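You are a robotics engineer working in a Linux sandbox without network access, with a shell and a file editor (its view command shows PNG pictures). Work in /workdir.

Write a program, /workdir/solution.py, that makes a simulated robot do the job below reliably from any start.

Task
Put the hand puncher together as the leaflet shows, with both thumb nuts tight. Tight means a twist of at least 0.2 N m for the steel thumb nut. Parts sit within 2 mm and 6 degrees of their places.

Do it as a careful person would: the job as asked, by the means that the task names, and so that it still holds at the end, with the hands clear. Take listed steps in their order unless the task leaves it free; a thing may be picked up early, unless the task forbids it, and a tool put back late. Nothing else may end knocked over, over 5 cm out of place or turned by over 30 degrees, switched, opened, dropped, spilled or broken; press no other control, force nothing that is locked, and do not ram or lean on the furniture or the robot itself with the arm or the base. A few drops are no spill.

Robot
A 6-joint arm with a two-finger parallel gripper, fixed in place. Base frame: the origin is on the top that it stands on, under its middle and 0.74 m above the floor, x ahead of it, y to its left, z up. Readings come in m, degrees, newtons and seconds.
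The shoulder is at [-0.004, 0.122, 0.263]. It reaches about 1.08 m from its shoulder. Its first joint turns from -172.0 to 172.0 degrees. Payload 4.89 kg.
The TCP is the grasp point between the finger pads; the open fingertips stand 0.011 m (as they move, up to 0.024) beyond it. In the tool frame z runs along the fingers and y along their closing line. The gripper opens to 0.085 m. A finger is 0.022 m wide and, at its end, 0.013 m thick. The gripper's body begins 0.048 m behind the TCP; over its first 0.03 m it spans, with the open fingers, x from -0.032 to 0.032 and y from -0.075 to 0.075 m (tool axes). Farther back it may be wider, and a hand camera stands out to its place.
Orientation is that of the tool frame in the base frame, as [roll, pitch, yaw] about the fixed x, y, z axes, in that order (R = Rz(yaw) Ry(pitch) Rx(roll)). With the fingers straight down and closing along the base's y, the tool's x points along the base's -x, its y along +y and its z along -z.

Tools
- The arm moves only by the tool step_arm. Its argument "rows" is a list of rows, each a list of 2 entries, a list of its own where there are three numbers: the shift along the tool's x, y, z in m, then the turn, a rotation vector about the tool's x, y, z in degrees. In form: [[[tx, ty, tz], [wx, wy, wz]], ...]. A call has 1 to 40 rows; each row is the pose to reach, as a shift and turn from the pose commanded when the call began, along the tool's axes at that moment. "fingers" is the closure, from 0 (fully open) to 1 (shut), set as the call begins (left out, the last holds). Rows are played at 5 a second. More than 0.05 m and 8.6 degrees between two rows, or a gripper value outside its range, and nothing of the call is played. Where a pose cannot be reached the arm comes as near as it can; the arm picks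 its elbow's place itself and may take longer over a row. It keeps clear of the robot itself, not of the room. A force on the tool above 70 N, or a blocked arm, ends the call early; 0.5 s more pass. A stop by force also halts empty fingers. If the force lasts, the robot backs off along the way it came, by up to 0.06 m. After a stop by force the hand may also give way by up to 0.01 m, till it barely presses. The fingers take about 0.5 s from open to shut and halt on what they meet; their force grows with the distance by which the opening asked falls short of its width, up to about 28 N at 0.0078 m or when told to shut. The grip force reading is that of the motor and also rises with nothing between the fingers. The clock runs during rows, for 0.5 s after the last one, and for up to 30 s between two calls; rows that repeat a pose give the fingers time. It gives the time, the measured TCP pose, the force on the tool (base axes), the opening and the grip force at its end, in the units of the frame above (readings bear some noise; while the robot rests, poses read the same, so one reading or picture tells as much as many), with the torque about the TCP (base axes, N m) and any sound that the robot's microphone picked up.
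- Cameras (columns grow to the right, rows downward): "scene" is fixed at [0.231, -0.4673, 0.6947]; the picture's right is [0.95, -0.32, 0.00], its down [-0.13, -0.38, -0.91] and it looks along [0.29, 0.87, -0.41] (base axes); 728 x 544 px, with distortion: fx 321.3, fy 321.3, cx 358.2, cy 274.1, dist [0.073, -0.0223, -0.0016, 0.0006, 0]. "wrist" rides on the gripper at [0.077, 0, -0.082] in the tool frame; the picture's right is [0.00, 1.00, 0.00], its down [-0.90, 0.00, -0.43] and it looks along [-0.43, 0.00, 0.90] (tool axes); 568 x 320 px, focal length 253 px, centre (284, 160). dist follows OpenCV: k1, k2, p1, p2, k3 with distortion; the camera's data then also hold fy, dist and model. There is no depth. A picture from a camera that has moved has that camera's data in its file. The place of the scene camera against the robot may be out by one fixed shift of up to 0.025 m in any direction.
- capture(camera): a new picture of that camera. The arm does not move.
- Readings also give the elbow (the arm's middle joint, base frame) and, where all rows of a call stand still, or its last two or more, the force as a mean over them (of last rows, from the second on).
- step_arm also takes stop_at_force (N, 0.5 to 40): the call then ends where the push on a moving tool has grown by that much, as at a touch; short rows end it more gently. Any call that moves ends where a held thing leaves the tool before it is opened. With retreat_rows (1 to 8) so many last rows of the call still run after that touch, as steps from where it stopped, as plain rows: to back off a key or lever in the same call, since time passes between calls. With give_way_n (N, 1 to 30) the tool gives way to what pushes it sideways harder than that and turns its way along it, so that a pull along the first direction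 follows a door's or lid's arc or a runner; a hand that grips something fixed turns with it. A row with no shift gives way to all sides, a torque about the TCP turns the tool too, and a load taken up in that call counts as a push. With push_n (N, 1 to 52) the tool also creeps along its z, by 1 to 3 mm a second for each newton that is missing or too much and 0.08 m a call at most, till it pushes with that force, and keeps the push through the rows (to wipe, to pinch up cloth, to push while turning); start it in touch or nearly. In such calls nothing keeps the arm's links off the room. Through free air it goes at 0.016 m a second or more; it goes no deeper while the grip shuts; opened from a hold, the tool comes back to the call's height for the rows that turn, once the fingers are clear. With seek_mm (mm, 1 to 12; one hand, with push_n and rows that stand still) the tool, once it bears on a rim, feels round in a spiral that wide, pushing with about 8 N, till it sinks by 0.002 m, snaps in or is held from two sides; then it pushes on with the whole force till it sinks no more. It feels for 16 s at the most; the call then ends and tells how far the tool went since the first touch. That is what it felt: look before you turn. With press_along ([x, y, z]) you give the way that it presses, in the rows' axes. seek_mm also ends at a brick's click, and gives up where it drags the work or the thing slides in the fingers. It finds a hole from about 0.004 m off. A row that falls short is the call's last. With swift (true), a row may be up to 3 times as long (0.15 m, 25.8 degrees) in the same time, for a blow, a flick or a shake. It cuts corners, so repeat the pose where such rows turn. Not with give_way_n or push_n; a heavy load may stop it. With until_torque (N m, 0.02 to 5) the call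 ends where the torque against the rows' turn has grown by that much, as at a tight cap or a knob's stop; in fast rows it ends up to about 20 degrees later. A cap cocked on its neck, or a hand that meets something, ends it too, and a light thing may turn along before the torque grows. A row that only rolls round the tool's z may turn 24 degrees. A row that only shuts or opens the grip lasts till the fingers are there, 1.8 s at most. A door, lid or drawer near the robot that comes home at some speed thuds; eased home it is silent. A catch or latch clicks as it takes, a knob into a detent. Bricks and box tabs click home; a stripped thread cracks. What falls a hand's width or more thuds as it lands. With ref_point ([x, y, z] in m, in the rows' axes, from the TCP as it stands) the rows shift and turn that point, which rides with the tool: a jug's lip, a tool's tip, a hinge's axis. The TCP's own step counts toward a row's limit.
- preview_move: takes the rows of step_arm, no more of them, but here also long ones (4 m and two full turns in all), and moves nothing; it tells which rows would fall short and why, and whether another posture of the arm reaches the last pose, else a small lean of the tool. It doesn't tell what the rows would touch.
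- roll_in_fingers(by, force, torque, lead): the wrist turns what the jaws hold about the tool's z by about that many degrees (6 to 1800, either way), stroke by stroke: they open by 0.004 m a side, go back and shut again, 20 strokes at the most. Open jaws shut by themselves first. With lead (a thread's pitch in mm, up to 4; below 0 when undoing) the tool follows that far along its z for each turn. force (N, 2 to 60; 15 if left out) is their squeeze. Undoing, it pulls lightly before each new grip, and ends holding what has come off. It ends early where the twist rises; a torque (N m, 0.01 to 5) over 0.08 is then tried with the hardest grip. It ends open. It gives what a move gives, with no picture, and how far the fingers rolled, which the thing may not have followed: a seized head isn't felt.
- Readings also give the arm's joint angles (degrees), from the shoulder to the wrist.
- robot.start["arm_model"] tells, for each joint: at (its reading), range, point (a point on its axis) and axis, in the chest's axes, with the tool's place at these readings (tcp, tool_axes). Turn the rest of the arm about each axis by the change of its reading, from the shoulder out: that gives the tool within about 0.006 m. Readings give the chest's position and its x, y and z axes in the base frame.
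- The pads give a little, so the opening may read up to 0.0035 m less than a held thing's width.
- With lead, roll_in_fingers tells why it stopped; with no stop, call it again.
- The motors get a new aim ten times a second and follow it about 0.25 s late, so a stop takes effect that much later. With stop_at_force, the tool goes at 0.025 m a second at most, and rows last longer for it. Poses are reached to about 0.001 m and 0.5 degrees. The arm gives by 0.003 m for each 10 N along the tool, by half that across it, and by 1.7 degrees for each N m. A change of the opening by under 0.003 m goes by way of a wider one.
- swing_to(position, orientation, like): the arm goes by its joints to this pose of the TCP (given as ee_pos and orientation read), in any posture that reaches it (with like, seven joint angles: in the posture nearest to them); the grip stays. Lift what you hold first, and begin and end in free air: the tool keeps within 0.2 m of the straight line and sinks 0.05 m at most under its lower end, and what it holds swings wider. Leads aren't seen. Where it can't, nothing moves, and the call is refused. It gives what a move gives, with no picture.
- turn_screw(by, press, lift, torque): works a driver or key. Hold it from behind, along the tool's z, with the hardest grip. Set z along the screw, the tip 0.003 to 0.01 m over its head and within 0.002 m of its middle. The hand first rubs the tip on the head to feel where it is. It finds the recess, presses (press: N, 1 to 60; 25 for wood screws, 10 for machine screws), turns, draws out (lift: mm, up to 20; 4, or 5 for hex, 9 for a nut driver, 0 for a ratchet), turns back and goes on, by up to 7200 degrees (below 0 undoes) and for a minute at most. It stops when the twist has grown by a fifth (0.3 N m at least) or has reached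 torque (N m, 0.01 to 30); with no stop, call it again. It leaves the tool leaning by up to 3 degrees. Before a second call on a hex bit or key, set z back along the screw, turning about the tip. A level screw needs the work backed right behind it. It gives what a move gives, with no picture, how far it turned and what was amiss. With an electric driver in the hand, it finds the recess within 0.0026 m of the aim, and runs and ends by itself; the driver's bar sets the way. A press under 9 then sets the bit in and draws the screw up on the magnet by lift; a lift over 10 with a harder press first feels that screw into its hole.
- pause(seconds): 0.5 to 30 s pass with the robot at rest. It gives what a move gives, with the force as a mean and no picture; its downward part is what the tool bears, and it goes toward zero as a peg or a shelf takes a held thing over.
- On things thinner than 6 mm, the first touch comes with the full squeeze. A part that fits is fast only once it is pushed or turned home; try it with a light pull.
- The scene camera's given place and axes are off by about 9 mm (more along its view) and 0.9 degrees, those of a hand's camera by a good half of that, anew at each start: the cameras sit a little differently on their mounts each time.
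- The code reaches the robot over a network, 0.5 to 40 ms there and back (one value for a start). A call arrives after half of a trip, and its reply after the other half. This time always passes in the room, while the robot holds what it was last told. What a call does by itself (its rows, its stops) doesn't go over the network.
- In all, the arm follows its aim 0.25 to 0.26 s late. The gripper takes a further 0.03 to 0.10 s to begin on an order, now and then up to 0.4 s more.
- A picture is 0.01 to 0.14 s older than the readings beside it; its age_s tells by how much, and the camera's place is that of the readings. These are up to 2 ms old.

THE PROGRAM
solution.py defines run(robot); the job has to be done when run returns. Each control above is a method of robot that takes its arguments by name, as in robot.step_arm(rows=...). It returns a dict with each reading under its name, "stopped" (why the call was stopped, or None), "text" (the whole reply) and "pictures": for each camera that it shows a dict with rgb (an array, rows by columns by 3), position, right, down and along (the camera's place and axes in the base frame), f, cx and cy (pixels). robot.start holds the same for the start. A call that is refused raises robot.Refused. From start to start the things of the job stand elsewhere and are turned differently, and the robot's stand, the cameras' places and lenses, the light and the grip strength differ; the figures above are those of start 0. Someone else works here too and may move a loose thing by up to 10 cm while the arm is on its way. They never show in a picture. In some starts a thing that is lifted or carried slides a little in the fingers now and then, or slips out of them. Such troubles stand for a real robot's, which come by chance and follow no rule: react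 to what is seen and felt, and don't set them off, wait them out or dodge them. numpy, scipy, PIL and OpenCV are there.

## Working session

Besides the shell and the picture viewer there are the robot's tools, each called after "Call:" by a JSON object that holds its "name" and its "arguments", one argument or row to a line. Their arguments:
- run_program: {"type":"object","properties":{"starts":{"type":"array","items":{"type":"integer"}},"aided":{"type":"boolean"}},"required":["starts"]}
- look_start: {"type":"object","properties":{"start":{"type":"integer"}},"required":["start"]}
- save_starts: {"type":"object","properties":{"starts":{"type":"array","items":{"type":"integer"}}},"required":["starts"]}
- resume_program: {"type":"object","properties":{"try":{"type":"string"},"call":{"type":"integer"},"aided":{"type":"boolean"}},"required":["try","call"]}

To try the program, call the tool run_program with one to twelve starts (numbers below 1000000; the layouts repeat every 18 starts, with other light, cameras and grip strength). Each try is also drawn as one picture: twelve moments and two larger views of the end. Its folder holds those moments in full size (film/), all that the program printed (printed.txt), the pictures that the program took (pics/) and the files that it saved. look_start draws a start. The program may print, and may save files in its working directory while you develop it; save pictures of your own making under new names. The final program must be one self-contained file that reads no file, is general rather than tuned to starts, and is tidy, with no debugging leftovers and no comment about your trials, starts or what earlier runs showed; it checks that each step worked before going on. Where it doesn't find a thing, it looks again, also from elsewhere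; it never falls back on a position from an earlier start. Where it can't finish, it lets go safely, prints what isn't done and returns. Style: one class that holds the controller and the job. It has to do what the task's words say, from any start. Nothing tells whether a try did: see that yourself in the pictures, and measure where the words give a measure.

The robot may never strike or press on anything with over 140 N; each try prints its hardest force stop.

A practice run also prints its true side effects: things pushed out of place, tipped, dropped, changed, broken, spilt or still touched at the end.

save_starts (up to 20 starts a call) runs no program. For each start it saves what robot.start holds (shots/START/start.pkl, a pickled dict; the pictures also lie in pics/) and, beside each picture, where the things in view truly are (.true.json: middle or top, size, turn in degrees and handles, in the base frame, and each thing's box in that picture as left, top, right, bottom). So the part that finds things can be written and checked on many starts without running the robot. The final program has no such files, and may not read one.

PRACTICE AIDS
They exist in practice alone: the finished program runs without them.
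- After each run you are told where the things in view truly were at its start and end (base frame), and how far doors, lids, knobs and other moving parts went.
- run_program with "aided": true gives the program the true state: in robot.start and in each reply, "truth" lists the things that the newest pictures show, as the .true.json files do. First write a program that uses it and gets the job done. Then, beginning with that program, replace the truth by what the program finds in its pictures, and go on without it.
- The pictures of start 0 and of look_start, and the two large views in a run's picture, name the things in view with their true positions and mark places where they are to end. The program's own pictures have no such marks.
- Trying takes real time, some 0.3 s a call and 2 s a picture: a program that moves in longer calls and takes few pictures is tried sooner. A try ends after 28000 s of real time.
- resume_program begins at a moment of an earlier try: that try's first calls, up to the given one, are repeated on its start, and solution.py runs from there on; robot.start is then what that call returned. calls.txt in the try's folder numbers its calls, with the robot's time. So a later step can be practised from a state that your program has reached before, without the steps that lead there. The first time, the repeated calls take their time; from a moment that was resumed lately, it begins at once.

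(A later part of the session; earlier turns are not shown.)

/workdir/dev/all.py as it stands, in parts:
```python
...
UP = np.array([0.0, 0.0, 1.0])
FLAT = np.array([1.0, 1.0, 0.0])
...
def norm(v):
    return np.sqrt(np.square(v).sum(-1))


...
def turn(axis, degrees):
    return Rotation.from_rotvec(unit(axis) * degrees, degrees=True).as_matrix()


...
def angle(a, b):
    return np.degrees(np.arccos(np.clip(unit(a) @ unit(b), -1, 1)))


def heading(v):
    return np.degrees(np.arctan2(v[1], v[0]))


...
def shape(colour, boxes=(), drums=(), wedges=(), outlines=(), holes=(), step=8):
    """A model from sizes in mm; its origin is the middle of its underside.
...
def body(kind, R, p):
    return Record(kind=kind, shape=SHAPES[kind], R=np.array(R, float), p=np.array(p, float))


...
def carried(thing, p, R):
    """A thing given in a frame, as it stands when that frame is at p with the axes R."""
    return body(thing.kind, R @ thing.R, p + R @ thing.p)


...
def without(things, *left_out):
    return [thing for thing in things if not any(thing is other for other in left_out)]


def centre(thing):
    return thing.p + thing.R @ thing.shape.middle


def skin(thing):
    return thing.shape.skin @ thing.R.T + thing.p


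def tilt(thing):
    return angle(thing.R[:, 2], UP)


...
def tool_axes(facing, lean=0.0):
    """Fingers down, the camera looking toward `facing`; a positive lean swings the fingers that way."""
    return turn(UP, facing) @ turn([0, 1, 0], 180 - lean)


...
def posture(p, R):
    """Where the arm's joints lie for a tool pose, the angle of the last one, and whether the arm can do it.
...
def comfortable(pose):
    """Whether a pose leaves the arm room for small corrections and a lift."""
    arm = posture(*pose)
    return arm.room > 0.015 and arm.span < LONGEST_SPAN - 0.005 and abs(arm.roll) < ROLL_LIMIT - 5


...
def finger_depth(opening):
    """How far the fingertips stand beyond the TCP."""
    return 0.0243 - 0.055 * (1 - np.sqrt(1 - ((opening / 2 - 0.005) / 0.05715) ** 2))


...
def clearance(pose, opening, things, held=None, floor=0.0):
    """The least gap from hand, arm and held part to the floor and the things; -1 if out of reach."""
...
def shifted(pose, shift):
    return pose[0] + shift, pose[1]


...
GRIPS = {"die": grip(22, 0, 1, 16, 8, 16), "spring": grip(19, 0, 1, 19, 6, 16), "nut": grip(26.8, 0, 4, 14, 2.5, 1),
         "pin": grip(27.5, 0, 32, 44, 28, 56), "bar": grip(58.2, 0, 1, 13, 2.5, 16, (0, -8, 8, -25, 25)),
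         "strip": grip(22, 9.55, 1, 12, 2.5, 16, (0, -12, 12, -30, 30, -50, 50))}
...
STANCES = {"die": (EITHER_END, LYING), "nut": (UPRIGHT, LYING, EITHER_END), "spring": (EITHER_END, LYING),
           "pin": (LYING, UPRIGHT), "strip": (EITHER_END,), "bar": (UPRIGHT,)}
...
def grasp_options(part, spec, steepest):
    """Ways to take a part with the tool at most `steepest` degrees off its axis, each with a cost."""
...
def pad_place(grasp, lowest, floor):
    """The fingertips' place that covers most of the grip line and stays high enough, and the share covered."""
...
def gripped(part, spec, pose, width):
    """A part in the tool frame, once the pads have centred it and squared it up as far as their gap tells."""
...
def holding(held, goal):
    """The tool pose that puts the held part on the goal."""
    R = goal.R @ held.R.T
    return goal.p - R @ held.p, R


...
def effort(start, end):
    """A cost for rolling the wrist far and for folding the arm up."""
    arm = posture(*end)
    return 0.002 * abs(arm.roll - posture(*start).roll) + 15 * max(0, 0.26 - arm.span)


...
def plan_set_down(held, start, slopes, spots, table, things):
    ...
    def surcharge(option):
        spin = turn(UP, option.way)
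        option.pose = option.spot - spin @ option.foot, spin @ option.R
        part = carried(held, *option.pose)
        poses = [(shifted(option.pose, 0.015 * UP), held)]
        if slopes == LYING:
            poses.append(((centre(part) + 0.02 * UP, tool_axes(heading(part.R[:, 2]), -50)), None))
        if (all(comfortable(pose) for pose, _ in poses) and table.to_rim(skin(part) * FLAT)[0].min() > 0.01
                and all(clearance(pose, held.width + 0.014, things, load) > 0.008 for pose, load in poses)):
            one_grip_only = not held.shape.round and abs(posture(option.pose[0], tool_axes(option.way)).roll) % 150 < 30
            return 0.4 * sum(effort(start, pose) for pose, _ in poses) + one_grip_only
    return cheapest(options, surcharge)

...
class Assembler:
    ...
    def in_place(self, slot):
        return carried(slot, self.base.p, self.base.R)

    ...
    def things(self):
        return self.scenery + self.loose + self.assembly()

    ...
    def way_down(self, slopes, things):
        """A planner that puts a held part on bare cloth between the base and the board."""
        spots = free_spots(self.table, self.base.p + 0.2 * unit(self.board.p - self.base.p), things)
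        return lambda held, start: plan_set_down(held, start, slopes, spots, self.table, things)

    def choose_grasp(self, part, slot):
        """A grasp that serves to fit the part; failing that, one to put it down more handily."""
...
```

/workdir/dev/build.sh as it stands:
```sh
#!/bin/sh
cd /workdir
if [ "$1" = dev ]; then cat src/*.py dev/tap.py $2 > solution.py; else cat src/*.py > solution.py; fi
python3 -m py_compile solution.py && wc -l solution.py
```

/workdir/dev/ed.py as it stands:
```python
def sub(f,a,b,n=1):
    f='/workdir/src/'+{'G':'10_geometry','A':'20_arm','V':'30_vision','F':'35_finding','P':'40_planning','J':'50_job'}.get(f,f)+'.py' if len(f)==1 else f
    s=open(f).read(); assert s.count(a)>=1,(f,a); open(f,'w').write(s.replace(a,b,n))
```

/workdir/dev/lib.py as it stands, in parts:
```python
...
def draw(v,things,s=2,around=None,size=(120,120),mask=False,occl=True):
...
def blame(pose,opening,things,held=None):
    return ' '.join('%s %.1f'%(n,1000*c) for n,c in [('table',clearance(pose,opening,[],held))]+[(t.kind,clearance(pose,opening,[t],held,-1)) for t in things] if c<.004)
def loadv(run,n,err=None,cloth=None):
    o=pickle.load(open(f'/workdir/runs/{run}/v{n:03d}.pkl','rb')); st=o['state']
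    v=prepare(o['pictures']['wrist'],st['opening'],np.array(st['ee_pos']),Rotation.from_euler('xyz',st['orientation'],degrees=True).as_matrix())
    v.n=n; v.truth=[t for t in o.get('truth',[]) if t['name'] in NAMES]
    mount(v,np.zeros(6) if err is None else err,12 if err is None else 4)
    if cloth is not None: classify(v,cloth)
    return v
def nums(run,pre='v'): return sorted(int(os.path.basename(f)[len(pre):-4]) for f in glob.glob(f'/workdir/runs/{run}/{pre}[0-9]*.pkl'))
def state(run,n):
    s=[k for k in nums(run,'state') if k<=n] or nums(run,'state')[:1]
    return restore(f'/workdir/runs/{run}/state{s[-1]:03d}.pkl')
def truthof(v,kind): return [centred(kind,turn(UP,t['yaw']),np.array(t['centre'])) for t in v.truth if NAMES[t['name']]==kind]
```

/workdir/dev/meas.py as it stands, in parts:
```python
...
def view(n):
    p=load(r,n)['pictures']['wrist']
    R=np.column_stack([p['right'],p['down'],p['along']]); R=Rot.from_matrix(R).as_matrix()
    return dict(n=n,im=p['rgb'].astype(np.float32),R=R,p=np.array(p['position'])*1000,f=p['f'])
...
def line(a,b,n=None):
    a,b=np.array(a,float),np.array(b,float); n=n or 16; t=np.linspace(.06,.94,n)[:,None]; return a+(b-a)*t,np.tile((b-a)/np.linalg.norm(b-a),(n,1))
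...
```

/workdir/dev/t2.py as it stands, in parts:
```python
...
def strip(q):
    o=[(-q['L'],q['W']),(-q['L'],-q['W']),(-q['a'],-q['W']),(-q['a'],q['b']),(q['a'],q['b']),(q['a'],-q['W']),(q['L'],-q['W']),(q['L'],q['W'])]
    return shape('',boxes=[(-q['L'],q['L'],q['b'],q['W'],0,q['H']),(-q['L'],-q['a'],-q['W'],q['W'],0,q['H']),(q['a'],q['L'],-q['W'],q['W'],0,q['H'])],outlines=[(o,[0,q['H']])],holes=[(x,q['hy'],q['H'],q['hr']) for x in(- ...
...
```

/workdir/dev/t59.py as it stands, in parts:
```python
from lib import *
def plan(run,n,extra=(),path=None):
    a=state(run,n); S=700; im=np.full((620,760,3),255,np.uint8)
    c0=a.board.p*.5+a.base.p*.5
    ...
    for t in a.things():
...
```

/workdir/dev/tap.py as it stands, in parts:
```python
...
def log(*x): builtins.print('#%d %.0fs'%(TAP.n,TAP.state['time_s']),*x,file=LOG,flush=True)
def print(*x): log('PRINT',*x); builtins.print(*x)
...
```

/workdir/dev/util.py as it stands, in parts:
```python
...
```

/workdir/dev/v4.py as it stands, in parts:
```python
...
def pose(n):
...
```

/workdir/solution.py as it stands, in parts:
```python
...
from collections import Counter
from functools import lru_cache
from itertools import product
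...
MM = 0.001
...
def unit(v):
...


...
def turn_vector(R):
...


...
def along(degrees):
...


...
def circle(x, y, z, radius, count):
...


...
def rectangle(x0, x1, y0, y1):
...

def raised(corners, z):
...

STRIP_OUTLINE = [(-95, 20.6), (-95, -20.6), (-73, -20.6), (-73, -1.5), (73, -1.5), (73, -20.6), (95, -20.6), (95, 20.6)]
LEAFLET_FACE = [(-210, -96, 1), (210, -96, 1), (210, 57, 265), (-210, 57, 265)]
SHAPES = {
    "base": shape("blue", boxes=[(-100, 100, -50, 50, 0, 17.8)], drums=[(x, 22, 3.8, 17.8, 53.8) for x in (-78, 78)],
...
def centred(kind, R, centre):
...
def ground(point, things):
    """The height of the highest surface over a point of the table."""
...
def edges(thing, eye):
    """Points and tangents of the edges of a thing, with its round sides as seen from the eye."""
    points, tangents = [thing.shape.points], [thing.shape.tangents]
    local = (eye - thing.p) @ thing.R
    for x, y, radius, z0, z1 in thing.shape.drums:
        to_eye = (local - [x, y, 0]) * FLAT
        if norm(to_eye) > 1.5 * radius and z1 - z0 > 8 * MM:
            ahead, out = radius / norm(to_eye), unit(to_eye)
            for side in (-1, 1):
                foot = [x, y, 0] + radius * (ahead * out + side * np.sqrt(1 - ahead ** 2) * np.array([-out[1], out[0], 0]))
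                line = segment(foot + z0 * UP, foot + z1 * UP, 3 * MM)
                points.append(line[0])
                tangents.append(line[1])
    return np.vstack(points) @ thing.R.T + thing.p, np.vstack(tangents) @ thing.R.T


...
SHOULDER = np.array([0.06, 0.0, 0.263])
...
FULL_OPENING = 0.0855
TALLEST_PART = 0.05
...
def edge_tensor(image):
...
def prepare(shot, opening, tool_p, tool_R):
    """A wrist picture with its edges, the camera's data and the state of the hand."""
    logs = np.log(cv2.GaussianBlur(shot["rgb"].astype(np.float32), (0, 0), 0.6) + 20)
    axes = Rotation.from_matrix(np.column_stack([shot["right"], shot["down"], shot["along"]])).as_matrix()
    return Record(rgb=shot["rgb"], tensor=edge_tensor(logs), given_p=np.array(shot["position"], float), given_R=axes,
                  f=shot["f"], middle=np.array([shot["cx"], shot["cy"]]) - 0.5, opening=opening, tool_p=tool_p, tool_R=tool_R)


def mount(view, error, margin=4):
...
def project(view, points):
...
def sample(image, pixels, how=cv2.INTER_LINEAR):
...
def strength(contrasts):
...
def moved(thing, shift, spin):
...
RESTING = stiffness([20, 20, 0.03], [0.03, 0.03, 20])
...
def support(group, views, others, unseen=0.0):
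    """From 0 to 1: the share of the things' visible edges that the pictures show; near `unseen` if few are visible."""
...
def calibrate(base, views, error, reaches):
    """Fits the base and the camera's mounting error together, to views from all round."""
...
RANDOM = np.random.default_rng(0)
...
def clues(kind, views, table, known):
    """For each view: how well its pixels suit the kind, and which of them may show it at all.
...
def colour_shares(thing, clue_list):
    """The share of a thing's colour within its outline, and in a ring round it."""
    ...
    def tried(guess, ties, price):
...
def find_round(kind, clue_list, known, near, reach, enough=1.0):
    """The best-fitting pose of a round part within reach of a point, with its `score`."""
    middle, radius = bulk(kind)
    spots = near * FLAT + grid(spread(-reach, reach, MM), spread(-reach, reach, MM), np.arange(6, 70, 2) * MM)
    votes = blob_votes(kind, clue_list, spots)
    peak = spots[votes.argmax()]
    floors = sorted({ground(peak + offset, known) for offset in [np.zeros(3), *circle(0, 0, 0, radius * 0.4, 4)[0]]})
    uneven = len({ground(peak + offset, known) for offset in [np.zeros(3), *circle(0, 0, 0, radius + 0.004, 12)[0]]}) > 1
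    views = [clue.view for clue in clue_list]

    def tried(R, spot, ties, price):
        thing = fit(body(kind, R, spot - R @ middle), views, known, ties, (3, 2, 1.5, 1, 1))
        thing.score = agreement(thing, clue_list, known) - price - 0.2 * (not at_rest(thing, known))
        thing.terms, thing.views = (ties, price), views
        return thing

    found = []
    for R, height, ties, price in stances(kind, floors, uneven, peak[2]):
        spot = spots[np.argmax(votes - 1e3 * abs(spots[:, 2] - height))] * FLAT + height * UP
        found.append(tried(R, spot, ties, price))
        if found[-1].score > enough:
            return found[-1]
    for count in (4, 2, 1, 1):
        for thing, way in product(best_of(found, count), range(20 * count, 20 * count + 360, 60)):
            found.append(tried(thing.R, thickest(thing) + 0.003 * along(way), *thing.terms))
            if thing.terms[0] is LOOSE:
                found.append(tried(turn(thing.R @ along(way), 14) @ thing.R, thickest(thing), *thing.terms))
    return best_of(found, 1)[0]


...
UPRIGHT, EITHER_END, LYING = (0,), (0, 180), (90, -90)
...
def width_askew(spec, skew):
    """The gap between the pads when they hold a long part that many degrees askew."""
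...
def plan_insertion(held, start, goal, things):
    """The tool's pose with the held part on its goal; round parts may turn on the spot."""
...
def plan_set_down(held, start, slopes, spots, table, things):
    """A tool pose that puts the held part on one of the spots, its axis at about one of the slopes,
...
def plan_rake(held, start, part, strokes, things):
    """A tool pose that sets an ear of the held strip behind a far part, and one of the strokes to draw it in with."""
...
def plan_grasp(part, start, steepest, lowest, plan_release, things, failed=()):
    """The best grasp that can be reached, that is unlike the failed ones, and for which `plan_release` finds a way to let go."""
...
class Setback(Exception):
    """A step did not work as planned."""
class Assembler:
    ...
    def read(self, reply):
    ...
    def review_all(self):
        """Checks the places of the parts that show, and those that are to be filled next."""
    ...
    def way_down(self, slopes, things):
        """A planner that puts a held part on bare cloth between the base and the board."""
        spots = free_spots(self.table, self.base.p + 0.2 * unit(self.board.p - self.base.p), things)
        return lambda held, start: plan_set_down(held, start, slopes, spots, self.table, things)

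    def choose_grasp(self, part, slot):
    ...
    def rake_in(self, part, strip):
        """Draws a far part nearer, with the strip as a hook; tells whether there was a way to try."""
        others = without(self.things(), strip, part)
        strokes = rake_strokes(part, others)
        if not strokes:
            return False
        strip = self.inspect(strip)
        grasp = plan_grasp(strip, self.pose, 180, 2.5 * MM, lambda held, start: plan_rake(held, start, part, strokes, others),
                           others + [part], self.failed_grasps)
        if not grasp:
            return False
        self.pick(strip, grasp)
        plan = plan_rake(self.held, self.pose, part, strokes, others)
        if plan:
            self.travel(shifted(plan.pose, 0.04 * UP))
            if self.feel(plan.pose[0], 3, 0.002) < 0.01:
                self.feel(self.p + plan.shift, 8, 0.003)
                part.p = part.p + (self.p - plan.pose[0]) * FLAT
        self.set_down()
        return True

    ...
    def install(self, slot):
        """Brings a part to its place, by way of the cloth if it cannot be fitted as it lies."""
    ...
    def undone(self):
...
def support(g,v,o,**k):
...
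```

```bash
cd /workdir; sed -n 31,92p runs/034_start140/log.txt | cut -c1-160; echo; sed -n 3,16p runs/034_start142/log.txt | cut -c1-160;  grep -n -A14 "^#17[0-9] .*inspect bar" runs/034_start142/log.txt | cut -c1-170
```

```text
#104 227s inspect strip 0.84 t4/4 d[-0.4 0.0 0.1] y-0.3 r1.08 cpu1
#104 227s choose_grasp direct False lean 23 slant 27 open 36 cost 2.48 cpu6
#111 245s see_held [-0.72 -0.02  0.42] [ 0.22 -0.41  0.32] model: strip t4/4 d[-0.3 0.5 0.2] y0.7 open 22.2 cpu0
#111 245s pick support 0.81 open 22.2 cpu0
#111 245s     route 5 43 72 70 67 66 65 65 66 68 71 75 79 77 43 30
#116 262s set_down at [695.18  25.62   0.57] tilt 0 low -0.0 cpu0
#123 275s inspect strip 0.88 t0/0 d[0.1 0.0 -0.5] y-0.3 r0.70 cpu1
#123 275s choose_grasp direct False lean 0 slant 0 open 36 cost 1.16 cpu2
#131 290s see_held [ 0.09 -0.02  0.54] [ 0.01  0.52 -0.1 ] model: strip t0/0 d[0.4 -0.1 -0.3] y-0.5 open 22.1 cpu0
#131 290s pick support 0.79 open 22.1 cpu0
#131 290s     route 4 30 34 34 30
#135 300s set_down at [695.21  25.62   0.35] tilt 0 low 0.2 cpu0
#142 313s inspect strip 0.87 t0/0 d[0.3 0.0 -0.5] y0.1 r0.70 cpu1
#142 313s choose_grasp direct False lean 0 slant 0 open 36 cost 1.16 cpu2
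#150 328s see_held [ 0.1  -0.06 -1.12] [-0.01 -0.68 -0.15] model: strip t1/0 d[0.5 -0.2 -0.2] y0.0 open 21.9 cpu0
#150 328s pick support 0.76 open 21.9 cpu0
#150 328s     route 4 33 44 44 32
#154 338s set_down at [694.85  25.44   0.41] tilt 0 low 0.3 cpu0
#161 351s inspect strip 0.87 t0/0 d[0.0 0.6 -0.5] y-0.1 r0.70 cpu1
#161 351s choose_grasp direct False lean 0 slant 0 open 36 cost 1.16 cpu2
#169 366s see_held [ 0.09 -0.03 -1.11] [-0.02 -0.47 -0.02] model: strip t0/0 d[-0.1 0.5 -0.3] y0.3 open 22.0 cpu0
#169 366s pick support 0.77 open 22.0 cpu0
#169 366s     route 4 31 35 34 30
#173 376s set_down at [694.9   25.14   0.03] tilt 0 low -0.3 cpu0
#180 389s inspect strip 0.87 t0/0 d[-0.2 0.2 -0.5] y-0.4 r0.70 cpu1
#180 389s choose_grasp direct False lean 0 slant 0 open 36 cost 1.16 cpu2
#188 404s see_held [ 0.06 -0.07 -0.01] [-0.01  0.21 -0.23] model: strip t0/0 d[0.1 -0.0 -0.3] y-0.6 open 21.8 cpu0
#188 404s pick support 0.76 open 21.8 cpu0
#188 404s     route 4 32 43 43 32
#192 414s set_down at [695.08  24.44   0.5 ] tilt 0 low 0.3 cpu0
#199 427s inspect strip 0.87 t0/0 d[0.1 -0.5 -0.5] y0.2 r0.70 cpu1
#199 427s choose_grasp direct False lean 0 slant 0 open 36 cost 1.24 cpu2
#207 441s see_held [ 0.06 -0.01 -0.19] [-0.01  0.02 -0.05] model: strip t0/0 d[-0.3 -0.5 -0.3] y0.3 open 22.3 cpu0
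#207 441s pick support 0.78 open 22.3 cpu0
#207 441s     route 4 30 34 33 30
#211 452s set_down at [695.69  24.13   0.2 ] tilt 0 low 0.2 cpu0
#211 452s PRINT Setback: the strip does not go into its place.
#220 466s overview base t0/0 d[-0.2 -0.2 -0.1] y-0.0, board 0.78 t0/0 d[-0.4 -0.0 -0.5] y0.1, leaflet 0.82 t0/0 d[-0.7 -1.1 -0.5] y-0.5 cpu1
#224 474s locate_base support 0.93 base t0/0 d[0.1 -0.4 -0.1] y0.0 cpu0
#224 474s seated None | support 0.09 colour 0.03 !!strip t1/0 d[-144.9 96.6 17.7] y114.6 off [0.67 0.21 0.25] cpu0
#228 479s locate_base support 0.93 base t0/0 d[0.0 -0.3 -0.1] y-0.1 cpu0
#228 479s seated ok | support 0.84 colour 0.74 die t0/0 d[-0.0 0.2 -1.5] off [ 0.05  0.21 -1.42] cpu0
#232 484s locate_base support 0.92 base t0/0 d[0.0 -0.2 -0.1] y-0.0 cpu0
#232 484s seated ok | support 0.86 colour 0.43 die t0/0 d[-0.7 0.4 -1.2] off [-0.17 -0.33 -1.11] cpu0
#257 518s survey board 0.78 t0/0 d[-0.1 -0.1 -0.5] y-0.0, leaflet 0.84 t0/0 d[1.0 -1.6 -0.5] y-0.3, strip 0.83 t0/0 d[-0.4 1.0 -0.5] y-0.3, bar 0.84 t0/0 d[-0.3
#263 552s inspect strip 0.90 t0/0 d[-0.2 0.4 -0.5] y-0.2 r0.70 cpu1
#263 552s choose_grasp direct False lean 0 slant 0 open 36 cost 1.03 cpu1
#271 565s see_held [-0.05 -0.1  -0.57] [-0.03  1.15 -0.03] model: strip t1/0 d[-0.3 0.4 -0.5] y-0.3 open 21.9 cpu0
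#271 565s pick support 0.72 open 21.9 cpu0
#271 565s     route 3 32 43 43 43 43 43 32
#275 577s set_down at [696.4  145.35   0.03] tilt 0 low -0.0 cpu0
#282 590s inspect strip 0.89 t0/0 d[0.5 0.3 -0.5] y0.0 r0.71 cpu1
#282 590s choose_grasp direct True lean 0 slant 0 open 36 cost 1.14 cpu1
#290 605s see_held [0.04 0.06 0.24] [0.04 0.55 0.02] model: strip t0/0 d[-0.2 0.4 -0.3] y-0.1 open 21.9 cpu0
#290 605s pick support 0.83 open 21.9 cpu0
#290 605s     route 5 45 75 75 75 75 75 75 75 74 70
#293 613s see_held [-0.55 -0.03 -1.4 ] [ 0.01 -1.   -0.1 ] model: strip t0/0 d[-0.3 0.3 0.4] y0.2 open 21.9 cpu0
#293 613s locate_base support 0.98 base t0/0 d[0.5 -0.1 -0.1] y-0.1 cpu0
#297 636s     step_arm seek stopped in row 2: it sank and bears again, or is held from two sides;   [ 1.7 -0.5 -0.2]
#298 637s lower_into True [-0.95 -0.59 -0.8 ] cpu0
#305 647s locate_base support 0.92 base t0/0 d[0.5 -0.4 -0.1] y-0.0 cpu0
#305 647s seated ok | support 0.90 colour 0.91 strip t1/0 d[-0.1 -0.1 0.1] y0.4 off [-0.85 -0.53  0.65] cpu0

#31 51s survey board 0.75 t0/0 d[-0.2 0.6 -0.5] y-0.3, leaflet 0.83 t0/0 d[-0.3 -3.3 -0.5] y0.2, strip 0.87 t0/0 d[-0.3 -0.0 -0.5] y-0.4, bar 0.77 t0/0 d[-1.0 0
#35 88s inspect die 0.85 t0/0 d[-0.2 0.0 -0.5] r0.88 cpu1
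#35 88s choose_grasp direct True lean 15 slant 15 open 36 cost 1.64 cpu1
#43 103s see_held [-0.05  0.04 -0.99] [0.   2.02 0.  ] model: die t0/0 d[-0.1 -0.5 -0.5] open 21.1 cpu0
#43 103s pick support 0.71 open 21.1 cpu0
#43 103s     route 14 41 35 20 11 11 11 21 29 35
#44 107s     step_arm  stopped in row 11: the held thing left the tool; the commanded pose is  [ 0.7  0.  -1.1]
#44 107s PRINT Setback: the die is no longer in the fingers.
#53 122s overview base t0/0 d[-0.2 -0.5 -0.1] y-0.4, board 0.72 t0/0 d[-0.8 0.9 -0.5] y-0.2, leaflet 0.81 t0/0 d[-0.5 -3.0 -0.5] y0.2 cpu1
#57 129s locate_base support 0.96 base t0/0 d[0.1 -0.1 -0.1] y-0.2 cpu0
#57 129s seated None | support 0.52 colour 0.00 !!die t0/0 d[-168.5 167.7 -2.3] off [-0.72  0.82 -4.2 ] cpu0
#61 135s locate_base support 0.93 base t0/0 d[-0.1 -0.6 -0.1] y-0.1 cpu0
#61 135s seated None | support 0.50 colour 0.00 !!die t0/0 d[-230.7 138.8 -1.4] off [-0.51 -0.13 -3.27] cpu0
#87 169s survey board 0.76 t0/0 d[0.0 0.6 -0.5] y-0.3, leaflet 0.81 t0/0 d[-0.4 -3.4 -0.5] y0.1, strip 0.89 t0/0 d[-0.0 -0.2 -0.5] y-0.4, bar 0.78 t0/0 d[-0.8 0
49:#177 408s inspect bar 0.82 t1/0 d[-0.9 0.6 0.6] y0.2 r1.08 cpu1
50-#177 408s choose_grasp direct False lean 33 slant 33 open 86 cost 6.41 cpu2
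51-#186 428s see_held [ 0.49  0.03 -1.88] [-0.08  1.21 -0.31] model: bar t0/0 d[-0.5 1.1 0.6] y-3.1 open 61.5 cpu0
52-#186 428s pick support 0.37 open 61.5 cpu0
53-#186 428s     route 14 52 89 91 80 70 63 60 61 63 68 76 87 94 68 34
54-#187 431s     step_arm  stopped in row 10: the held thing left the tool; the commanded pose is  [ 0.2  0.4 -0.1]
55-#187 431s PRINT Setback: the bar is no longer in the fingers.
56-#196 446s overview base t0/0 d[-0.6 -1.0 -0.1] y-0.3, board 0.76 t0/0 d[-0.4 0.6 -0.5] y-0.1, leaflet 0.80 t0/0 d[-0.5 -3.0 -0.5] y0.2 cpu1
57-#200 453s locate_base support 0.98 base t0/0 d[0.3 -0.4 -0.1] y-0.2 cpu0
58-#200 453s seated None | support 0.37 colour 0.46 !!bar t1/0 d[-284.1 430.4 20.2] y-123.3 off [ 0.09  0.37 -1.85] cpu0
59-#204 458s locate_base support 0.96 base t0/0 d[0.1 -0.4 -0.1] y-0.2 cpu0
60-#204 458s seated ok | support 0.93 colour 0.85 strip t1/0 d[-0.6 -0.4 0.2] y-0.2 off [ 0.37 -0.54  0.62] cpu0
61-#208 464s locate_base support 0.97 base t0/0 d[0.0 -0.3 -0.1] y-0.4 cpu0
62-#208 464s seated ok | support 0.87 colour 0.78 die t1/0 d[-0.7 0.4 -0.1] off [ 0.14 -0.13 -0.03] cpu0
63-#212 470s locate_base support 0.95 base t0/0 d[0.3 -0.8 -0.1] y-0.2 cpu0
```

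```bash
cd /workdir/dev; cat > t66.py <<'E'
from lib import *
import t59
run='034_start140'
for n in (123,282):
    a=state(run,n); strip=[t for t in a.loose if t.kind=='strip'][0]; slot=a.slots[2]
    v=loadv(run,n,a.mount_error,a.cloth); a.pose=(v.tool_p,v.tool_R)
    others=without(a.things(),strip); goal=a.in_place(slot); spec=GRIPS['strip']
    print(n,'strip',strip.p,heading(strip.R[:,0]),tilt(strip),'goal',goal.p,heading(goal.R[:,0]))
    for g in grasp_options(strip,spec,16):
        if angle(g.R[:,2],-UP)>2 or g.cost>.1: continue
        tips,cover=pad_place(g,spec.lowest,.0015); pose=tips-finger_depth(g.width)*g.R[:,2],g.R
        held=gripped(g.part,spec,pose,g.width); e=holding(held,goal)
        print('  roll %.0f -> %.0f'%(posture(*pose).roll,posture(*e).roll),comfortable(pose),comfortable(e),blame(pose,.036,others),'|',blame(e,.03,others))
cv2.imwrite('a.png',np.hstack([t59.plan(run,123),t59.plan(run,282)]))
E
python3 t66.py
```

```text
123 strip [0.695 0.025 0.   ] 89.69271328844047 0.0034625077327752806 goal [0.551 0.12  0.018] -155.13306821893593
  roll -100 -> 153 True True table 3.7 pin -6.3 | base 3.2
  roll 80 -> -27 True True table 3.7 pin -6.3 | base 3.2
282 strip [0.696 0.145 0.   ] 90.0052326501314 0.004956252792811748 goal [0.55  0.12  0.018] -155.01762263952895
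  roll -89 -> 152 True True table 3.7 base 1.6 | base 3.2
  roll 91 -> -28 True True table 3.7 base 1.6 | base 3.2
```

```bash
cd /workdir/dev; cat > /tmp/e.py <<'E'
from ed import sub
sub('P','''        if (all(comfortable(pose) for pose, _ in poses) and table.to_rim(skin(part) * FLAT)[0].min() > 0.01
                and all(clearance(pose, held.width + 0.014, things, load) > 0.008 for pose, load in poses)):
            one_grip_only = not held.shape.round and abs(posture(option.pose[0], tool_axes(option.way)).roll) % 150 < 30
            return 0.4 * sum(effort(start, pose) for pose, _ in poses) + one_grip_only
''','''        rolls = [0]
        if not held.shape.round:
            middle = part.p + part.R @ GRIPS[part.kind].line.mean(0) + 0.025 * UP
            grips = [(middle, tool_axes(heading(part.R[:, 0]) + way)) for way in (0, 180)]
            rolls = [abs(posture(*pose).roll) for pose in grips]
            poses.append((grips[np.argmin(rolls)], None))
        if (all(comfortable(pose) for pose, _ in poses) and table.to_rim(skin(part) * FLAT)[0].min() > 0.01
                and all(clearance(pose, held.width + 0.014, things, load) > 0.008 for pose, load in poses)):
            return 0.4 * sum(effort(start, pose) for pose, _ in poses) + (max(rolls) > 150)
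''')
E
PYTHONPATH=. python3 /tmp/e.py
cat > t67.py <<'E'
from lib import *
import t59,time
def sim(run,n,kind,idx):
    a=state(run,n); a.pose=(np.array([.7,0,.2]),tool_axes(0)); out=[]
    for k in range(idx):
        s=a.slots[k]
        if not s.filled:
            s.filled=True; c=[p for p in a.loose if p.kind==s.kind]; a.loose=without(a.loose,c[0])
    slot=a.slots[idx]; part=[t for t in a.loose if t.kind==kind][0]
    for k in range(4):
        g,direct=a.choose_grasp(part,slot)
        if not g: out.append('NONE'); break
        if direct: out.append('direct'); break
        a.loose=without(a.loose,part); held=gripped(g.part,g.spec,g.pose,g.width)
        for sl in STANCES[kind]:
            pl=a.way_down(sl,a.things())(held,g.pose)
            if pl: break
        part=carried(held,*pl.pose); part=body(kind,turn(UP,heading(part.R[:,0]))@(np.eye(3) if tilt(part)<90 else turn([1,0,0],180)),part.p); a.loose.append(part); a.pose=shifted(pl.pose,.1*UP)
        out.append('via %s h%.0f'%(part.p[:2]*1000,heading(part.R[:,0])))
    return out
if __name__=='__main__':
  if len(sys.argv)==1: print(sim('034_start140',123,'strip',2))
  for run in sys.argv[1:]:
    run=os.path.basename(run); n=nums(run,'state')[0]
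    for kind,idx in (('strip',2),('bar',3)):
        t=time.time(); print(run,kind,sim(run,n,kind,idx),'%.0fs'%(time.time()-t),flush=True)
E
python3 t67.py; (timeout 560 python3 t67.py ../runs/034_start* ../runs/028_start* > /tmp/a.txt 2>&1 & timeout 560 python3 t67.py ../runs/031_start* ../runs/029_start* > /tmp/b.txt 2>&1; wait); cat /tmp/a.txt /tmp/b.txt | grep -v "\['direct'\]"
```

```text
['via [565. -45.] h-0', 'direct']
034_start140 strip ['via [565. -45.] h0', 'direct'] 22s
034_start141 strip ['via [455. 115.] h30', 'direct'] 3s
034_start142 bar ['via [ 610. -345.] h54', 'direct'] 3s
034_start143 strip ['via [720. -90.] h30', 'direct'] 2s
034_start146 strip ['via [ 485. -365.] h90', 'direct'] 1s
034_start146 bar ['via [ 485. -365.] h90', 'direct'] 1s
034_start149 strip ['via [ 605. -165.] h180', 'direct'] 1s
028_start104 strip ['via [570. -40.] h-180', 'direct'] 14s
028_start105 strip ['via [455. 115.] h30', 'direct'] 3s
028_start106 bar ['via [ 600. -355.] h54', 'direct'] 2s
028_start107 strip ['via [720. -90.] h30', 'direct'] 2s
028_start110 strip ['via [ 485. -365.] h90', 'direct'] 1s
028_start110 bar ['via [ 485. -365.] h90', 'direct'] 1s
028_start113 strip ['via [ 605. -165.] h180', 'direct'] 1s
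031_start128 strip ['via [ 485. -365.] h90', 'direct'] 1s
031_start128 bar ['via [ 485. -365.] h90', 'direct'] 1s
031_start131 strip ['via [ 605. -165.] h180', 'direct'] 1s
031_start137 strip ['via [ 570. -365.] h30', 'direct'] 1s
029_start118 bar ['NONE'] 4s
029_start119 strip ['via [ 570. -365.] h30', 'direct'] 1s
029_start122 strip ['via [570. -40.] h180', 'direct'] 15s
029_start123 strip ['via [ 570. -170.] h30', 'direct'] 3s
029_start124 bar ['via [ 690. -320.] h-156', 'direct'] 2s
029_start125 strip ['via [720. -90.] h30', 'direct'] 1s
```

```bash
cd /workdir/dev; cat > t68.py <<'E'
from lib import *
import re
rows={0:[],180:[]}
for d in sorted(glob.glob('/workdir/runs/03[14]_start*')+glob.glob('/workdir/runs/02[89]_start*')):
    run=os.path.basename(d); got=set()
    for l in open(d+'/log.txt'):
        m=re.match(r'#(\d+) .*see_held .*model: (!!)?die t\d+/(\d+)',l)
        if m and int(m[3]) in rows and len(rows[int(m[3])])<7 and int(m[3]) not in got:
            n=int(m[1]); ns=[k for k in nums(run) if k<n]; a=state(run,n); v=loadv(run,ns[-1],a.mount_error)
            t=min(truthof(v,'die'),key=lambda t:norm(centre(t)-v.tool_p))
            if norm(centre(t)-v.tool_p)<.04 and centre(t)[2]<.02:
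                rows[int(m[3])].append(draw(v,[],s=2,around=centre(t),size=(80,80))); got.add(int(m[3]))
k=min(map(len,rows.values())); print(k)
cv2.imwrite('a.png',np.vstack([np.hstack(r[:k]) for r in rows.values()]))
E
python3 t68.py
```

```text
Traceback (most recent call last):
  File "/workdir/dev/t68.py", line 10, in <module>
    t=min(truthof(v,'die'),key=lambda t:norm(centre(t)-v.tool_p))
ValueError: min() iterable argument is empty
```

```bash
cd /workdir/dev; sed -i "s/            t=min(truthof/            if not truthof(v,'die'): continue\n            t=min(truthof/" t68.py; python3 t68.py
```

```text
4
```

View /workdir/dev/a.png

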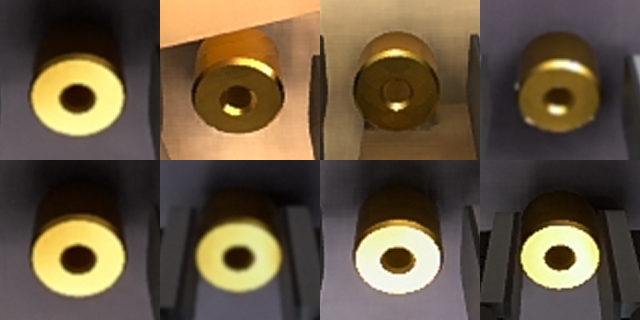

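```bash
cd /workdir/dev; cat > /tmp/e.py <<'E'
from ed import sub
sub('J','''            if not slot.filled:
                self.install(slot)

''','''            if not slot.filled:
                self.install(slot)
        self.review_all()
        if self.undone():
            raise Setback("a part has left its place")

''')
E
PYTHONPATH=. python3 /tmp/e.py; cd ..; dev/build.sh; awk 'length>120' solution.py | wc -l; awk 'length>130' solution.py | wc -l; python3 -m pyflakes solution.py 2>&1 | head; python3 - <<'E'
import ast,re,collections
s=open('/workdir/solution.py').read(); t=ast.parse(s)
names=collections.Counter(re.findall(r'[A-Za-z_]\w*',s))
for n in ast.walk(t):
    if isinstance(n,ast.FunctionDef):
        if names[n.name]<2: print('unused func',n.name)
        used={x.id for x in ast.walk(n) if isinstance(x,ast.Name) and isinstance(x.ctx,ast.Load)}
        for a in n.args.args:
            if a.arg not in used and a.arg!='self': print('unused arg',n.name,a.arg)
        for x in ast.walk(n):
            if isinstance(x,ast.Name) and isinstance(x.ctx,ast.Store) and x.id not in used and x.id!='_': print('unused var',n.name,x.id)
    if isinstance(n,ast.Name) and isinstance(n.ctx,ast.Store) and n.id.isupper() and names[n.id]<2: print('unused const',n.id)
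    if isinstance(n,ast.keyword) and n.arg and names[n.arg]<2: print('kw once',n.arg)
E
awk 'length>120 {print NR": "$0}' solution.py
```

```text
1799 solution.py
34
2
python3.13: No module named pyflakes
unused func __init__
kw once atol
kw once stop_at_force
kw once lead
kw once iterations
kw once indexing
kw once initial
kw once push_n
kw once seek_mm
kw once press_along
136:     "strip": shape("white", boxes=[(-95, 95, -1.5, 20.6, 0, 13), (-95, -73, -20.6, 20.6, 0, 13), (73, 95, -20.6, 20.6, 0, 13)],
152:     "clutter": shape(None, boxes=[(190, 420, 50, 350, 0, 245)], outlines=[raised(rectangle(190, 420, 50, 350), 0)], step=80),
220:                 foot = [x, y, 0] + radius * (ahead * out + side * np.sqrt(1 - ahead ** 2) * np.array([-out[1], out[0], 0]))
261: HAND_BOXES = np.array([(-38, 38, -42, 42, -150, -60), (64, 98, -17, 17, -110, -78), (-58, -30, -20, 20, -122, -78)]) * MM
286:     room = min(norm((knuckle - SHOULDER) * FLAT) - np.interp(knuckle[2], [0.16, 0.21], [0.29, 0.17]), knuckle[0] - 0.005)
392:                   f=shot["f"], middle=np.array([shot["cx"], shot["cy"]]) - 0.5, opening=opening, tool_p=tool_p, tool_R=tool_R)
457:     worth = (here > before) * (here >= after) * np.sqrt(here) * strength(here) * np.exp(-0.5 * (steps[1:-1] / reach) ** 2)
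711:         poses = np.vstack([best, np.repeat(best, 900 // keep, 0) + scale * doubt * RANDOM.normal(size=(900 // keep * keep, 6))])
740:         floors = {ground(point, known) for point in np.linspace(guess.p - 0.01 * guess.R[:, 1], guess.p + 0.01 * guess.R[:, 1], 3)}
741:         found += [tried(body(kind, level, guess.p * FLAT + floor * UP), RESTING, 0) for floor in (floors if tilting else [0])]
745:         found += [tried(moved(thing, 0.008 * thing.R @ along(way), np.zeros(3)), *thing.terms) for way in range(0, 360, 90)]
774:     """The ways in which a round part may stand, lie or (a pin) hang in a hole, as (axes, height of its bulk, ties, price)."""
805:     uneven = len({ground(peak + offset, known) for offset in [np.zeros(3), *circle(0, 0, 0, radius + 0.004, 12)[0]]}) > 1
851:             seeing = sorted((clue for clue in clue_list if sample(clue.usable, project(clue.view, peak[None]))[0] > 0.5),
909:     """A clear way let down, by gentle slopes, till the held part skims over the things; its ends keep the given heights."""
939:     """The parts' places in the base's frame in the leaflet's order, with how far each part travels down into its place."""
941:     for kind, xs, y, z, depth in (("die", (-34, 34), -15, 11.4, 6.5), ("strip", (0,), 12.5, 18, 36), ("bar", (0,), 3.6, 31, 23),
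962:     return Record(width=width * MM, line=line * MM, lowest=lowest * MM, steepest=steepest, offsets=np.array(offsets) * MM)
998:             lines.append((turn(UP, skew) @ unit(part.R[:, 1] * FLAT), width_askew(spec, abs(skew)), 1 + 0.15 * abs(skew)))
1009:         for z in Rotation.from_rotvec(np.outer(range(0, 360, 3), y), degrees=True).apply(unit(y * (y @ toward) - toward)):
1014:             line = centre(part) + np.linspace(-6, 6, 12)[:, None] * MM * z if by_its_ends else spec.line @ variant.R.T + variant.p
1119:         if abs(lean) < 60 and (points @ R[2] - room).min() > foot[2] + 0.3 * MM and (slopes == LYING or not by_its_ends):
1172:         options.append(Record(pose=pose, shift=(stroke.length + 0.009) * stroke.way, cost=stroke.cost + 0.05 * height + 20 * outward))
1175:         if all(clearance(shifted(option.pose, t * option.shift), held.width, things, held) > MM for t in np.linspace(0, 1, 4)):
1181:     """The best grasp that can be reached, that is unlike the failed ones, and for which `plan_release` finds a way to let go."""
1200:                     repeats = sum(norm(p - pose[0]) < 0.012 and norm(turn_vector(R.T @ pose[1])) < 20 for p, R in failed)
1217:         cost = (0.004 * norm(turn_vector(start[1].T @ R)) + 0.004 * abs(lean) + norm(pose[0] - start[0]) + 0.4 * abs(ray[1])
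1225:         if comfortable(option.pose) and all(clearance(pose, FULL_OPENING, things, floor=TALLEST_PART) > 0.014 for pose in above):
1434:             base, fine = calibrate(centred("base", rough.R @ turn(UP, yaw), centre(rough)), views, error, (6, 4, 3, 2, 1.5))
1501:         shown = support([part], views, others) > 0.55 and colour_shares(part, clues(slot.kind, views, None, []))[0] > 0.2
1538:                                lambda held, start: plan_insertion(held, start, goal, others), others, self.failed_grasps)
1587:             self.table.cells = self.table.cells[norm(self.table.cells - place.spot) > 0.04 + self.held.shape.size[0] / 2]
1623:         grasp = plan_grasp(strip, self.pose, 180, 2.5 * MM, lambda held, start: plan_rake(held, start, part, strokes, others),
1700:         parts = sorted((part for part in self.loose if part.kind == slot.kind), key=lambda part: norm(part.p - self.base.p))
```

```bash
cd /workdir; rm -rf dev/src_034; cp -r src dev/src_034; cd dev; cat > /tmp/e.py <<'E'
from ed import sub
sub('G','''    "strip": shape("white", boxes=[(-95, 95, -1.5, 20.6, 0, 13), (-95, -73, -20.6, 20.6, 0, 13), (73, 95, -20.6, 20.6, 0, 13)],
''','''    "strip": shape("white", boxes=[(-95, 95, -1.5, 20.6, 0, 13),
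                                   (-95, -73, -20.6, 20.6, 0, 13), (73, 95, -20.6, 20.6, 0, 13)],
''')
sub('G','''    "clutter": shape(None, boxes=[(190, 420, 50, 350, 0, 245)], outlines=[raised(rectangle(190, 420, 50, 350), 0)], step=80),
''','''    "clutter": shape(None, boxes=[(190, 420, 50, 350, 0, 245)],
                     outlines=[raised(rectangle(190, 420, 50, 350), 0)], step=80),
''')
sub('G','''            for side in (-1, 1):
                foot = [x, y, 0] + radius * (ahead * out + side * np.sqrt(1 - ahead ** 2) * np.array([-out[1], out[0], 0]))
''','''            aside = np.sqrt(1 - ahead ** 2) * np.array([-out[1], out[0], 0])
            for side in (-1, 1):
                foot = [x, y, 0] + radius * (ahead * out + side * aside)
''')
sub('G','''STRIP_OUTLINE = [(-95, 20.6), (-95, -20.6), (-73, -20.6), (-73, -1.5), (73, -1.5), (73, -20.6), (95, -20.6), (95, 20.6)]
''','''STRIP_OUTLINE = [(-95, 20.6), (-95, -20.6), (-73, -20.6), (-73, -1.5),
                 (73, -1.5), (73, -20.6), (95, -20.6), (95, 20.6)]
''')
sub('A','''HAND_BOXES = np.array([(-38, 38, -42, 42, -150, -60), (64, 98, -17, 17, -110, -78), (-58, -30, -20, 20, -122, -78)]) * MM
''','''HAND_BOXES = MM * np.array([(-38, 38, -42, 42, -150, -60),
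                            (64, 98, -17, 17, -110, -78),
                            (-58, -30, -20, 20, -122, -78)])
''')
sub('A','''    room = min(norm((knuckle - SHOULDER) * FLAT) - np.interp(knuckle[2], [0.16, 0.21], [0.29, 0.17]), knuckle[0] - 0.005)
''','''    stand_radius = np.interp(knuckle[2], [0.16, 0.21], [0.29, 0.17])
    room = min(norm((knuckle - SHOULDER) * FLAT) - stand_radius, knuckle[0] - 0.005)
''')
sub('V','''    return Record(rgb=shot["rgb"], tensor=edge_tensor(logs), given_p=np.array(shot["position"], float), given_R=axes,
                  f=shot["f"], middle=np.array([shot["cx"], shot["cy"]]) - 0.5, opening=opening, tool_p=tool_p, tool_R=tool_R)
''','''    return Record(rgb=shot["rgb"], tensor=edge_tensor(logs), given_p=np.array(shot["position"], float), given_R=axes,
                  f=shot["f"], middle=np.array([shot["cx"], shot["cy"]]) - 0.5,
                  opening=opening, tool_p=tool_p, tool_R=tool_R)
''')
sub('V','''    worth = (here > before) * (here >= after) * np.sqrt(here) * strength(here) * np.exp(-0.5 * (steps[1:-1] / reach) ** 2)
''','''    peaks = (here > before) & (here >= after)
    worth = peaks * np.sqrt(here) * strength(here) * np.exp(-0.5 * (steps[1:-1] / reach) ** 2)
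''')
sub('F','''        poses = np.vstack([best, np.repeat(best, 900 // keep, 0) + scale * doubt * RANDOM.normal(size=(900 // keep * keep, 6))])
''','''        copies = np.repeat(best, 900 // keep, 0)
        poses = np.vstack([best, copies + scale * doubt * RANDOM.normal(size=copies.shape)])
''')
sub('F','''        floors = {ground(point, known) for point in np.linspace(guess.p - 0.01 * guess.R[:, 1], guess.p + 0.01 * guess.R[:, 1], 3)}
        found += [tried(body(kind, level, guess.p * FLAT + floor * UP), RESTING, 0) for floor in (floors if tilting else [0])]
''','''        floors = {ground(guess.p + aside * guess.R[:, 1], known) for aside in (-0.01, 0, 0.01)} if tilting else {0}
        found += [tried(body(kind, level, guess.p * FLAT + floor * UP), RESTING, 0) for floor in floors]
''')
sub('F','''        found += [tried(moved(thing, 0.008 * thing.R @ along(way), np.zeros(3)), *thing.terms) for way in range(0, 360, 90)]
''','''        for way in range(0, 360, 90):
            found.append(tried(moved(thing, 0.008 * thing.R @ along(way), np.zeros(3)), *thing.terms))
''')
sub('F','''    """The ways in which a round part may stand, lie or (a pin) hang in a hole, as (axes, height of its bulk, ties, price)."""
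''','''    """The ways a round part may stand, lie or (a pin) hang in a hole, as (axes, height of its bulk, ties, price)."""
''')
sub('F','''    floors = sorted({ground(peak + offset, known) for offset in [np.zeros(3), *circle(0, 0, 0, radius * 0.4, 4)[0]]})
    uneven = len({ground(peak + offset, known) for offset in [np.zeros(3), *circle(0, 0, 0, radius + 0.004, 12)[0]]}) > 1
''','''    floors = sorted({ground(point, known) for point in [peak, *circle(*peak, radius * 0.4, 4)[0]]})
    uneven = len({ground(point, known) for point in [peak, *circle(*peak, radius + 0.004, 12)[0]]}) > 1
''')
sub('F','''            seeing = sorted((clue for clue in clue_list if sample(clue.usable, project(clue.view, peak[None]))[0] > 0.5),
                            key=lambda clue: norm(clue.view.p - peak))
''','''            seeing = [clue for clue in clue_list if sample(clue.usable, project(clue.view, peak[None]))[0] > 0.5]
            seeing.sort(key=lambda clue: norm(clue.view.p - peak))
''')
sub('P','''    """A clear way let down, by gentle slopes, till the held part skims over the things; its ends keep the given heights."""
''','''    """A clear way let down gently till the held part skims over the things; its ends keep the given heights."""
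''')
sub('P','''    """The parts' places in the base's frame in the leaflet's order, with how far each part travels down into its place."""
    slots = []
    for kind, xs, y, z, depth in (("die", (-34, 34), -15, 11.4, 6.5), ("strip", (0,), 12.5, 18, 36), ("bar", (0,), 3.6, 31, 23),
                                  ("nut", (-78, 78), 22, 45, 9), ("spring", (-34, 34), -15, 42, 3),
                                  ("pin", (-34, 34), -15, 31.8, 30.2)):
''','''    """The parts' places in the base's frame, in the leaflet's order, with how far each part goes down into its own."""
    slots = []
    for kind, xs, y, z, depth in (("die", (-34, 34), -15, 11.4, 6.5),
                                  ("strip", (0,), 12.5, 18, 36),
                                  ("bar", (0,), 3.6, 31, 23),
                                  ("nut", (-78, 78), 22, 45, 9),
                                  ("spring", (-34, 34), -15, 42, 3),
                                  ("pin", (-34, 34), -15, 31.8, 30.2)):
''')
sub('P','''    return Record(width=width * MM, line=line * MM, lowest=lowest * MM, steepest=steepest, offsets=np.array(offsets) * MM)
''','''    return Record(width=width * MM, line=line * MM, lowest=lowest * MM, steepest=steepest,
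                  offsets=np.array(offsets) * MM)
''')
sub('P','''            lines.append((turn(UP, skew) @ unit(part.R[:, 1] * FLAT), width_askew(spec, abs(skew)), 1 + 0.15 * abs(skew)))
''','''            across = turn(UP, skew) @ unit(part.R[:, 1] * FLAT)
            lines.append((across, width_askew(spec, abs(skew)), 1 + 0.15 * abs(skew)))
''')
sub('P','''        for z in Rotation.from_rotvec(np.outer(range(0, 360, 3), y), degrees=True).apply(unit(y * (y @ toward) - toward)):
''','''        swings = Rotation.from_rotvec(np.outer(range(0, 360, 3), y), degrees=True)
        for z in swings.apply(unit(y * (y @ toward) - toward)):
''')
sub('P','''            line = centre(part) + np.linspace(-6, 6, 12)[:, None] * MM * z if by_its_ends else spec.line @ variant.R.T + variant.p
''','''            line = spec.line @ variant.R.T + variant.p
            if by_its_ends:
                line = centre(part) + np.linspace(-6, 6, 12)[:, None] * MM * z
''')
sub('P','''        if abs(lean) < 60 and (points @ R[2] - room).min() > foot[2] + 0.3 * MM and (slopes == LYING or not by_its_ends):
''','''        part_lands_first = (points @ R[2] - room).min() > foot[2] + 0.3 * MM
        if abs(lean) < 60 and part_lands_first and (slopes == LYING or not by_its_ends):
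''')
sub('P','''        options.append(Record(pose=pose, shift=(stroke.length + 0.009) * stroke.way, cost=stroke.cost + 0.05 * height + 20 * outward))
''','''        options.append(Record(pose=pose, shift=(stroke.length + 0.009) * stroke.way,
                              cost=stroke.cost + 0.05 * height + 20 * outward))
''')
sub('P','''        if all(clearance(shifted(option.pose, t * option.shift), held.width, things, held) > MM for t in np.linspace(0, 1, 4)):
''','''        poses = [shifted(option.pose, share * option.shift) for share in np.linspace(0, 1, 4)]
        if all(clearance(pose, held.width, things, held) > MM for pose in poses):
''')
sub('P','''    """The best grasp that can be reached, that is unlike the failed ones, and for which `plan_release` finds a way to let go."""
''','''    """The best grasp within reach that is unlike the failed ones and for which `plan_release` finds a way to let go."""
''')
sub('P','''                    repeats = sum(norm(p - pose[0]) < 0.012 and norm(turn_vector(R.T @ pose[1])) < 20 for p, R in failed)
''','''                    repeats = sum(norm(p - pose[0]) < 0.012 and norm(turn_vector(R.T @ grasp.R)) < 20
                                  for p, R in failed)
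''')
sub('P','''        cost = (0.004 * norm(turn_vector(start[1].T @ R)) + 0.004 * abs(lean) + norm(pose[0] - start[0]) + 0.4 * abs(ray[1])
                + 2 * (longer - 1) + 0.04 * alike + 0.03 * max(0, angle(eye - target, UP) - 30))
''','''        cost = (0.004 * norm(turn_vector(start[1].T @ R)) + 0.004 * abs(lean) + norm(pose[0] - start[0])
                + 0.4 * abs(ray[1]) + 2 * (longer - 1) + 0.04 * alike + 0.03 * max(0, angle(eye - target, UP) - 30))
''')
sub('P','''        if comfortable(option.pose) and all(clearance(pose, FULL_OPENING, things, floor=TALLEST_PART) > 0.014 for pose in above):
''','''        gaps = (clearance(pose, FULL_OPENING, things, floor=TALLEST_PART) for pose in above)
        if comfortable(option.pose) and all(gap > 0.014 for gap in gaps):
''')
sub('J','''            base, fine = calibrate(centred("base", rough.R @ turn(UP, yaw), centre(rough)), views, error, (6, 4, 3, 2, 1.5))
''','''            guess = centred("base", rough.R @ turn(UP, yaw), centre(rough))
            base, fine = calibrate(guess, views, error, (6, 4, 3, 2, 1.5))
''')
sub('J','''        shown = support([part], views, others) > 0.55 and colour_shares(part, clues(slot.kind, views, None, []))[0] > 0.2
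''','''        colour_share = colour_shares(part, clues(slot.kind, views, None, []))[0]
        shown = support([part], views, others) > 0.55 and colour_share > 0.2
''')
sub('J','''                               lambda held, start: plan_insertion(held, start, goal, others), others, self.failed_grasps)
''','''                               partial(plan_insertion, goal=goal, things=others), others, self.failed_grasps)
''')
sub('J','''        return lambda held, start: plan_set_down(held, start, slopes, spots, self.table, things)
''','''        return partial(plan_set_down, slopes=slopes, spots=spots, table=self.table, things=things)
''')
sub('G','from functools import lru_cache','from functools import lru_cache, partial')
sub('J','''            self.table.cells = self.table.cells[norm(self.table.cells - place.spot) > 0.04 + self.held.shape.size[0] / 2]
''','''            elsewhere = norm(self.table.cells - place.spot) > 0.04 + self.held.shape.size[0] / 2
            self.table.cells = self.table.cells[elsewhere]
''')
sub('J','''        grasp = plan_grasp(strip, self.pose, 180, 2.5 * MM, lambda held, start: plan_rake(held, start, part, strokes, others),
                           others + [part], self.failed_grasps)
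''','''        way_to_rake = partial(plan_rake, part=part, strokes=strokes, things=others)
        grasp = plan_grasp(strip, self.pose, 180, 2.5 * MM, way_to_rake, others + [part], self.failed_grasps)
''')
sub('J','plan = plan_rake(self.held, self.pose, part, strokes, others)','plan = way_to_rake(self.held, self.pose)')
sub('J','''        parts = sorted((part for part in self.loose if part.kind == slot.kind), key=lambda part: norm(part.p - self.base.p))
        if not parts:
            raise Setback(f"no loose {slot.kind} was found")
        part = parts[0]
''','''        parts = [part for part in self.loose if part.kind == slot.kind]
        if not parts:
            raise Setback(f"no loose {slot.kind} was found")
        part = min(parts, key=lambda part: norm(part.p - self.base.p))
''')
E
PYTHONPATH=. python3 /tmp/e.py; cd ..; dev/build.sh; awk 'length>120 {print NR": "$0}' solution.py; python3 - <<'E'
import ast
t=ast.parse(open('/workdir/solution.py').read())
print([ (n.name) for n in ast.walk(t) if isinstance(n,ast.FunctionDef) and not ast.get_docstring(n)])
E
```

```text
1826 solution.py
['norm', 'unit', 'turn', 'turn_vector', 'angle', 'heading', 'wrap', 'along', 'grid', 'spread', 'circle', 'segment', 'rectangle', 'raised', 'box_corners', 'box_skin', 'drum_rims', 'body', 'centred', 'relative', 'without', 'centre', 'skin', 'tilt', 'wrist_frame', 'shifted', 'edge_tensor', 'project', 'sample', 'in_sight', 'strength', 'moved', 'departure', 'ramp', 'silhouette', 'grown', 'bridged', 'within', 'best_of', 'thickest', 'covers', 'flipped', 'run', 'votes', 'axes', 'tried', 'tried', 'hazard', 'surcharge', 'surcharge', 'surcharge', 'surcharge', 'surcharge', '__init__', 'read', 'play', 'go_straight', 'travel', 'settle', 'set_fingers', 'rise', 'fitted', 'to_fit', 'in_place',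 'assembly', 'things', 'look', 'look_down', 'find_base', 'locate_base', 'assemble', 'undone', 'gap']
```

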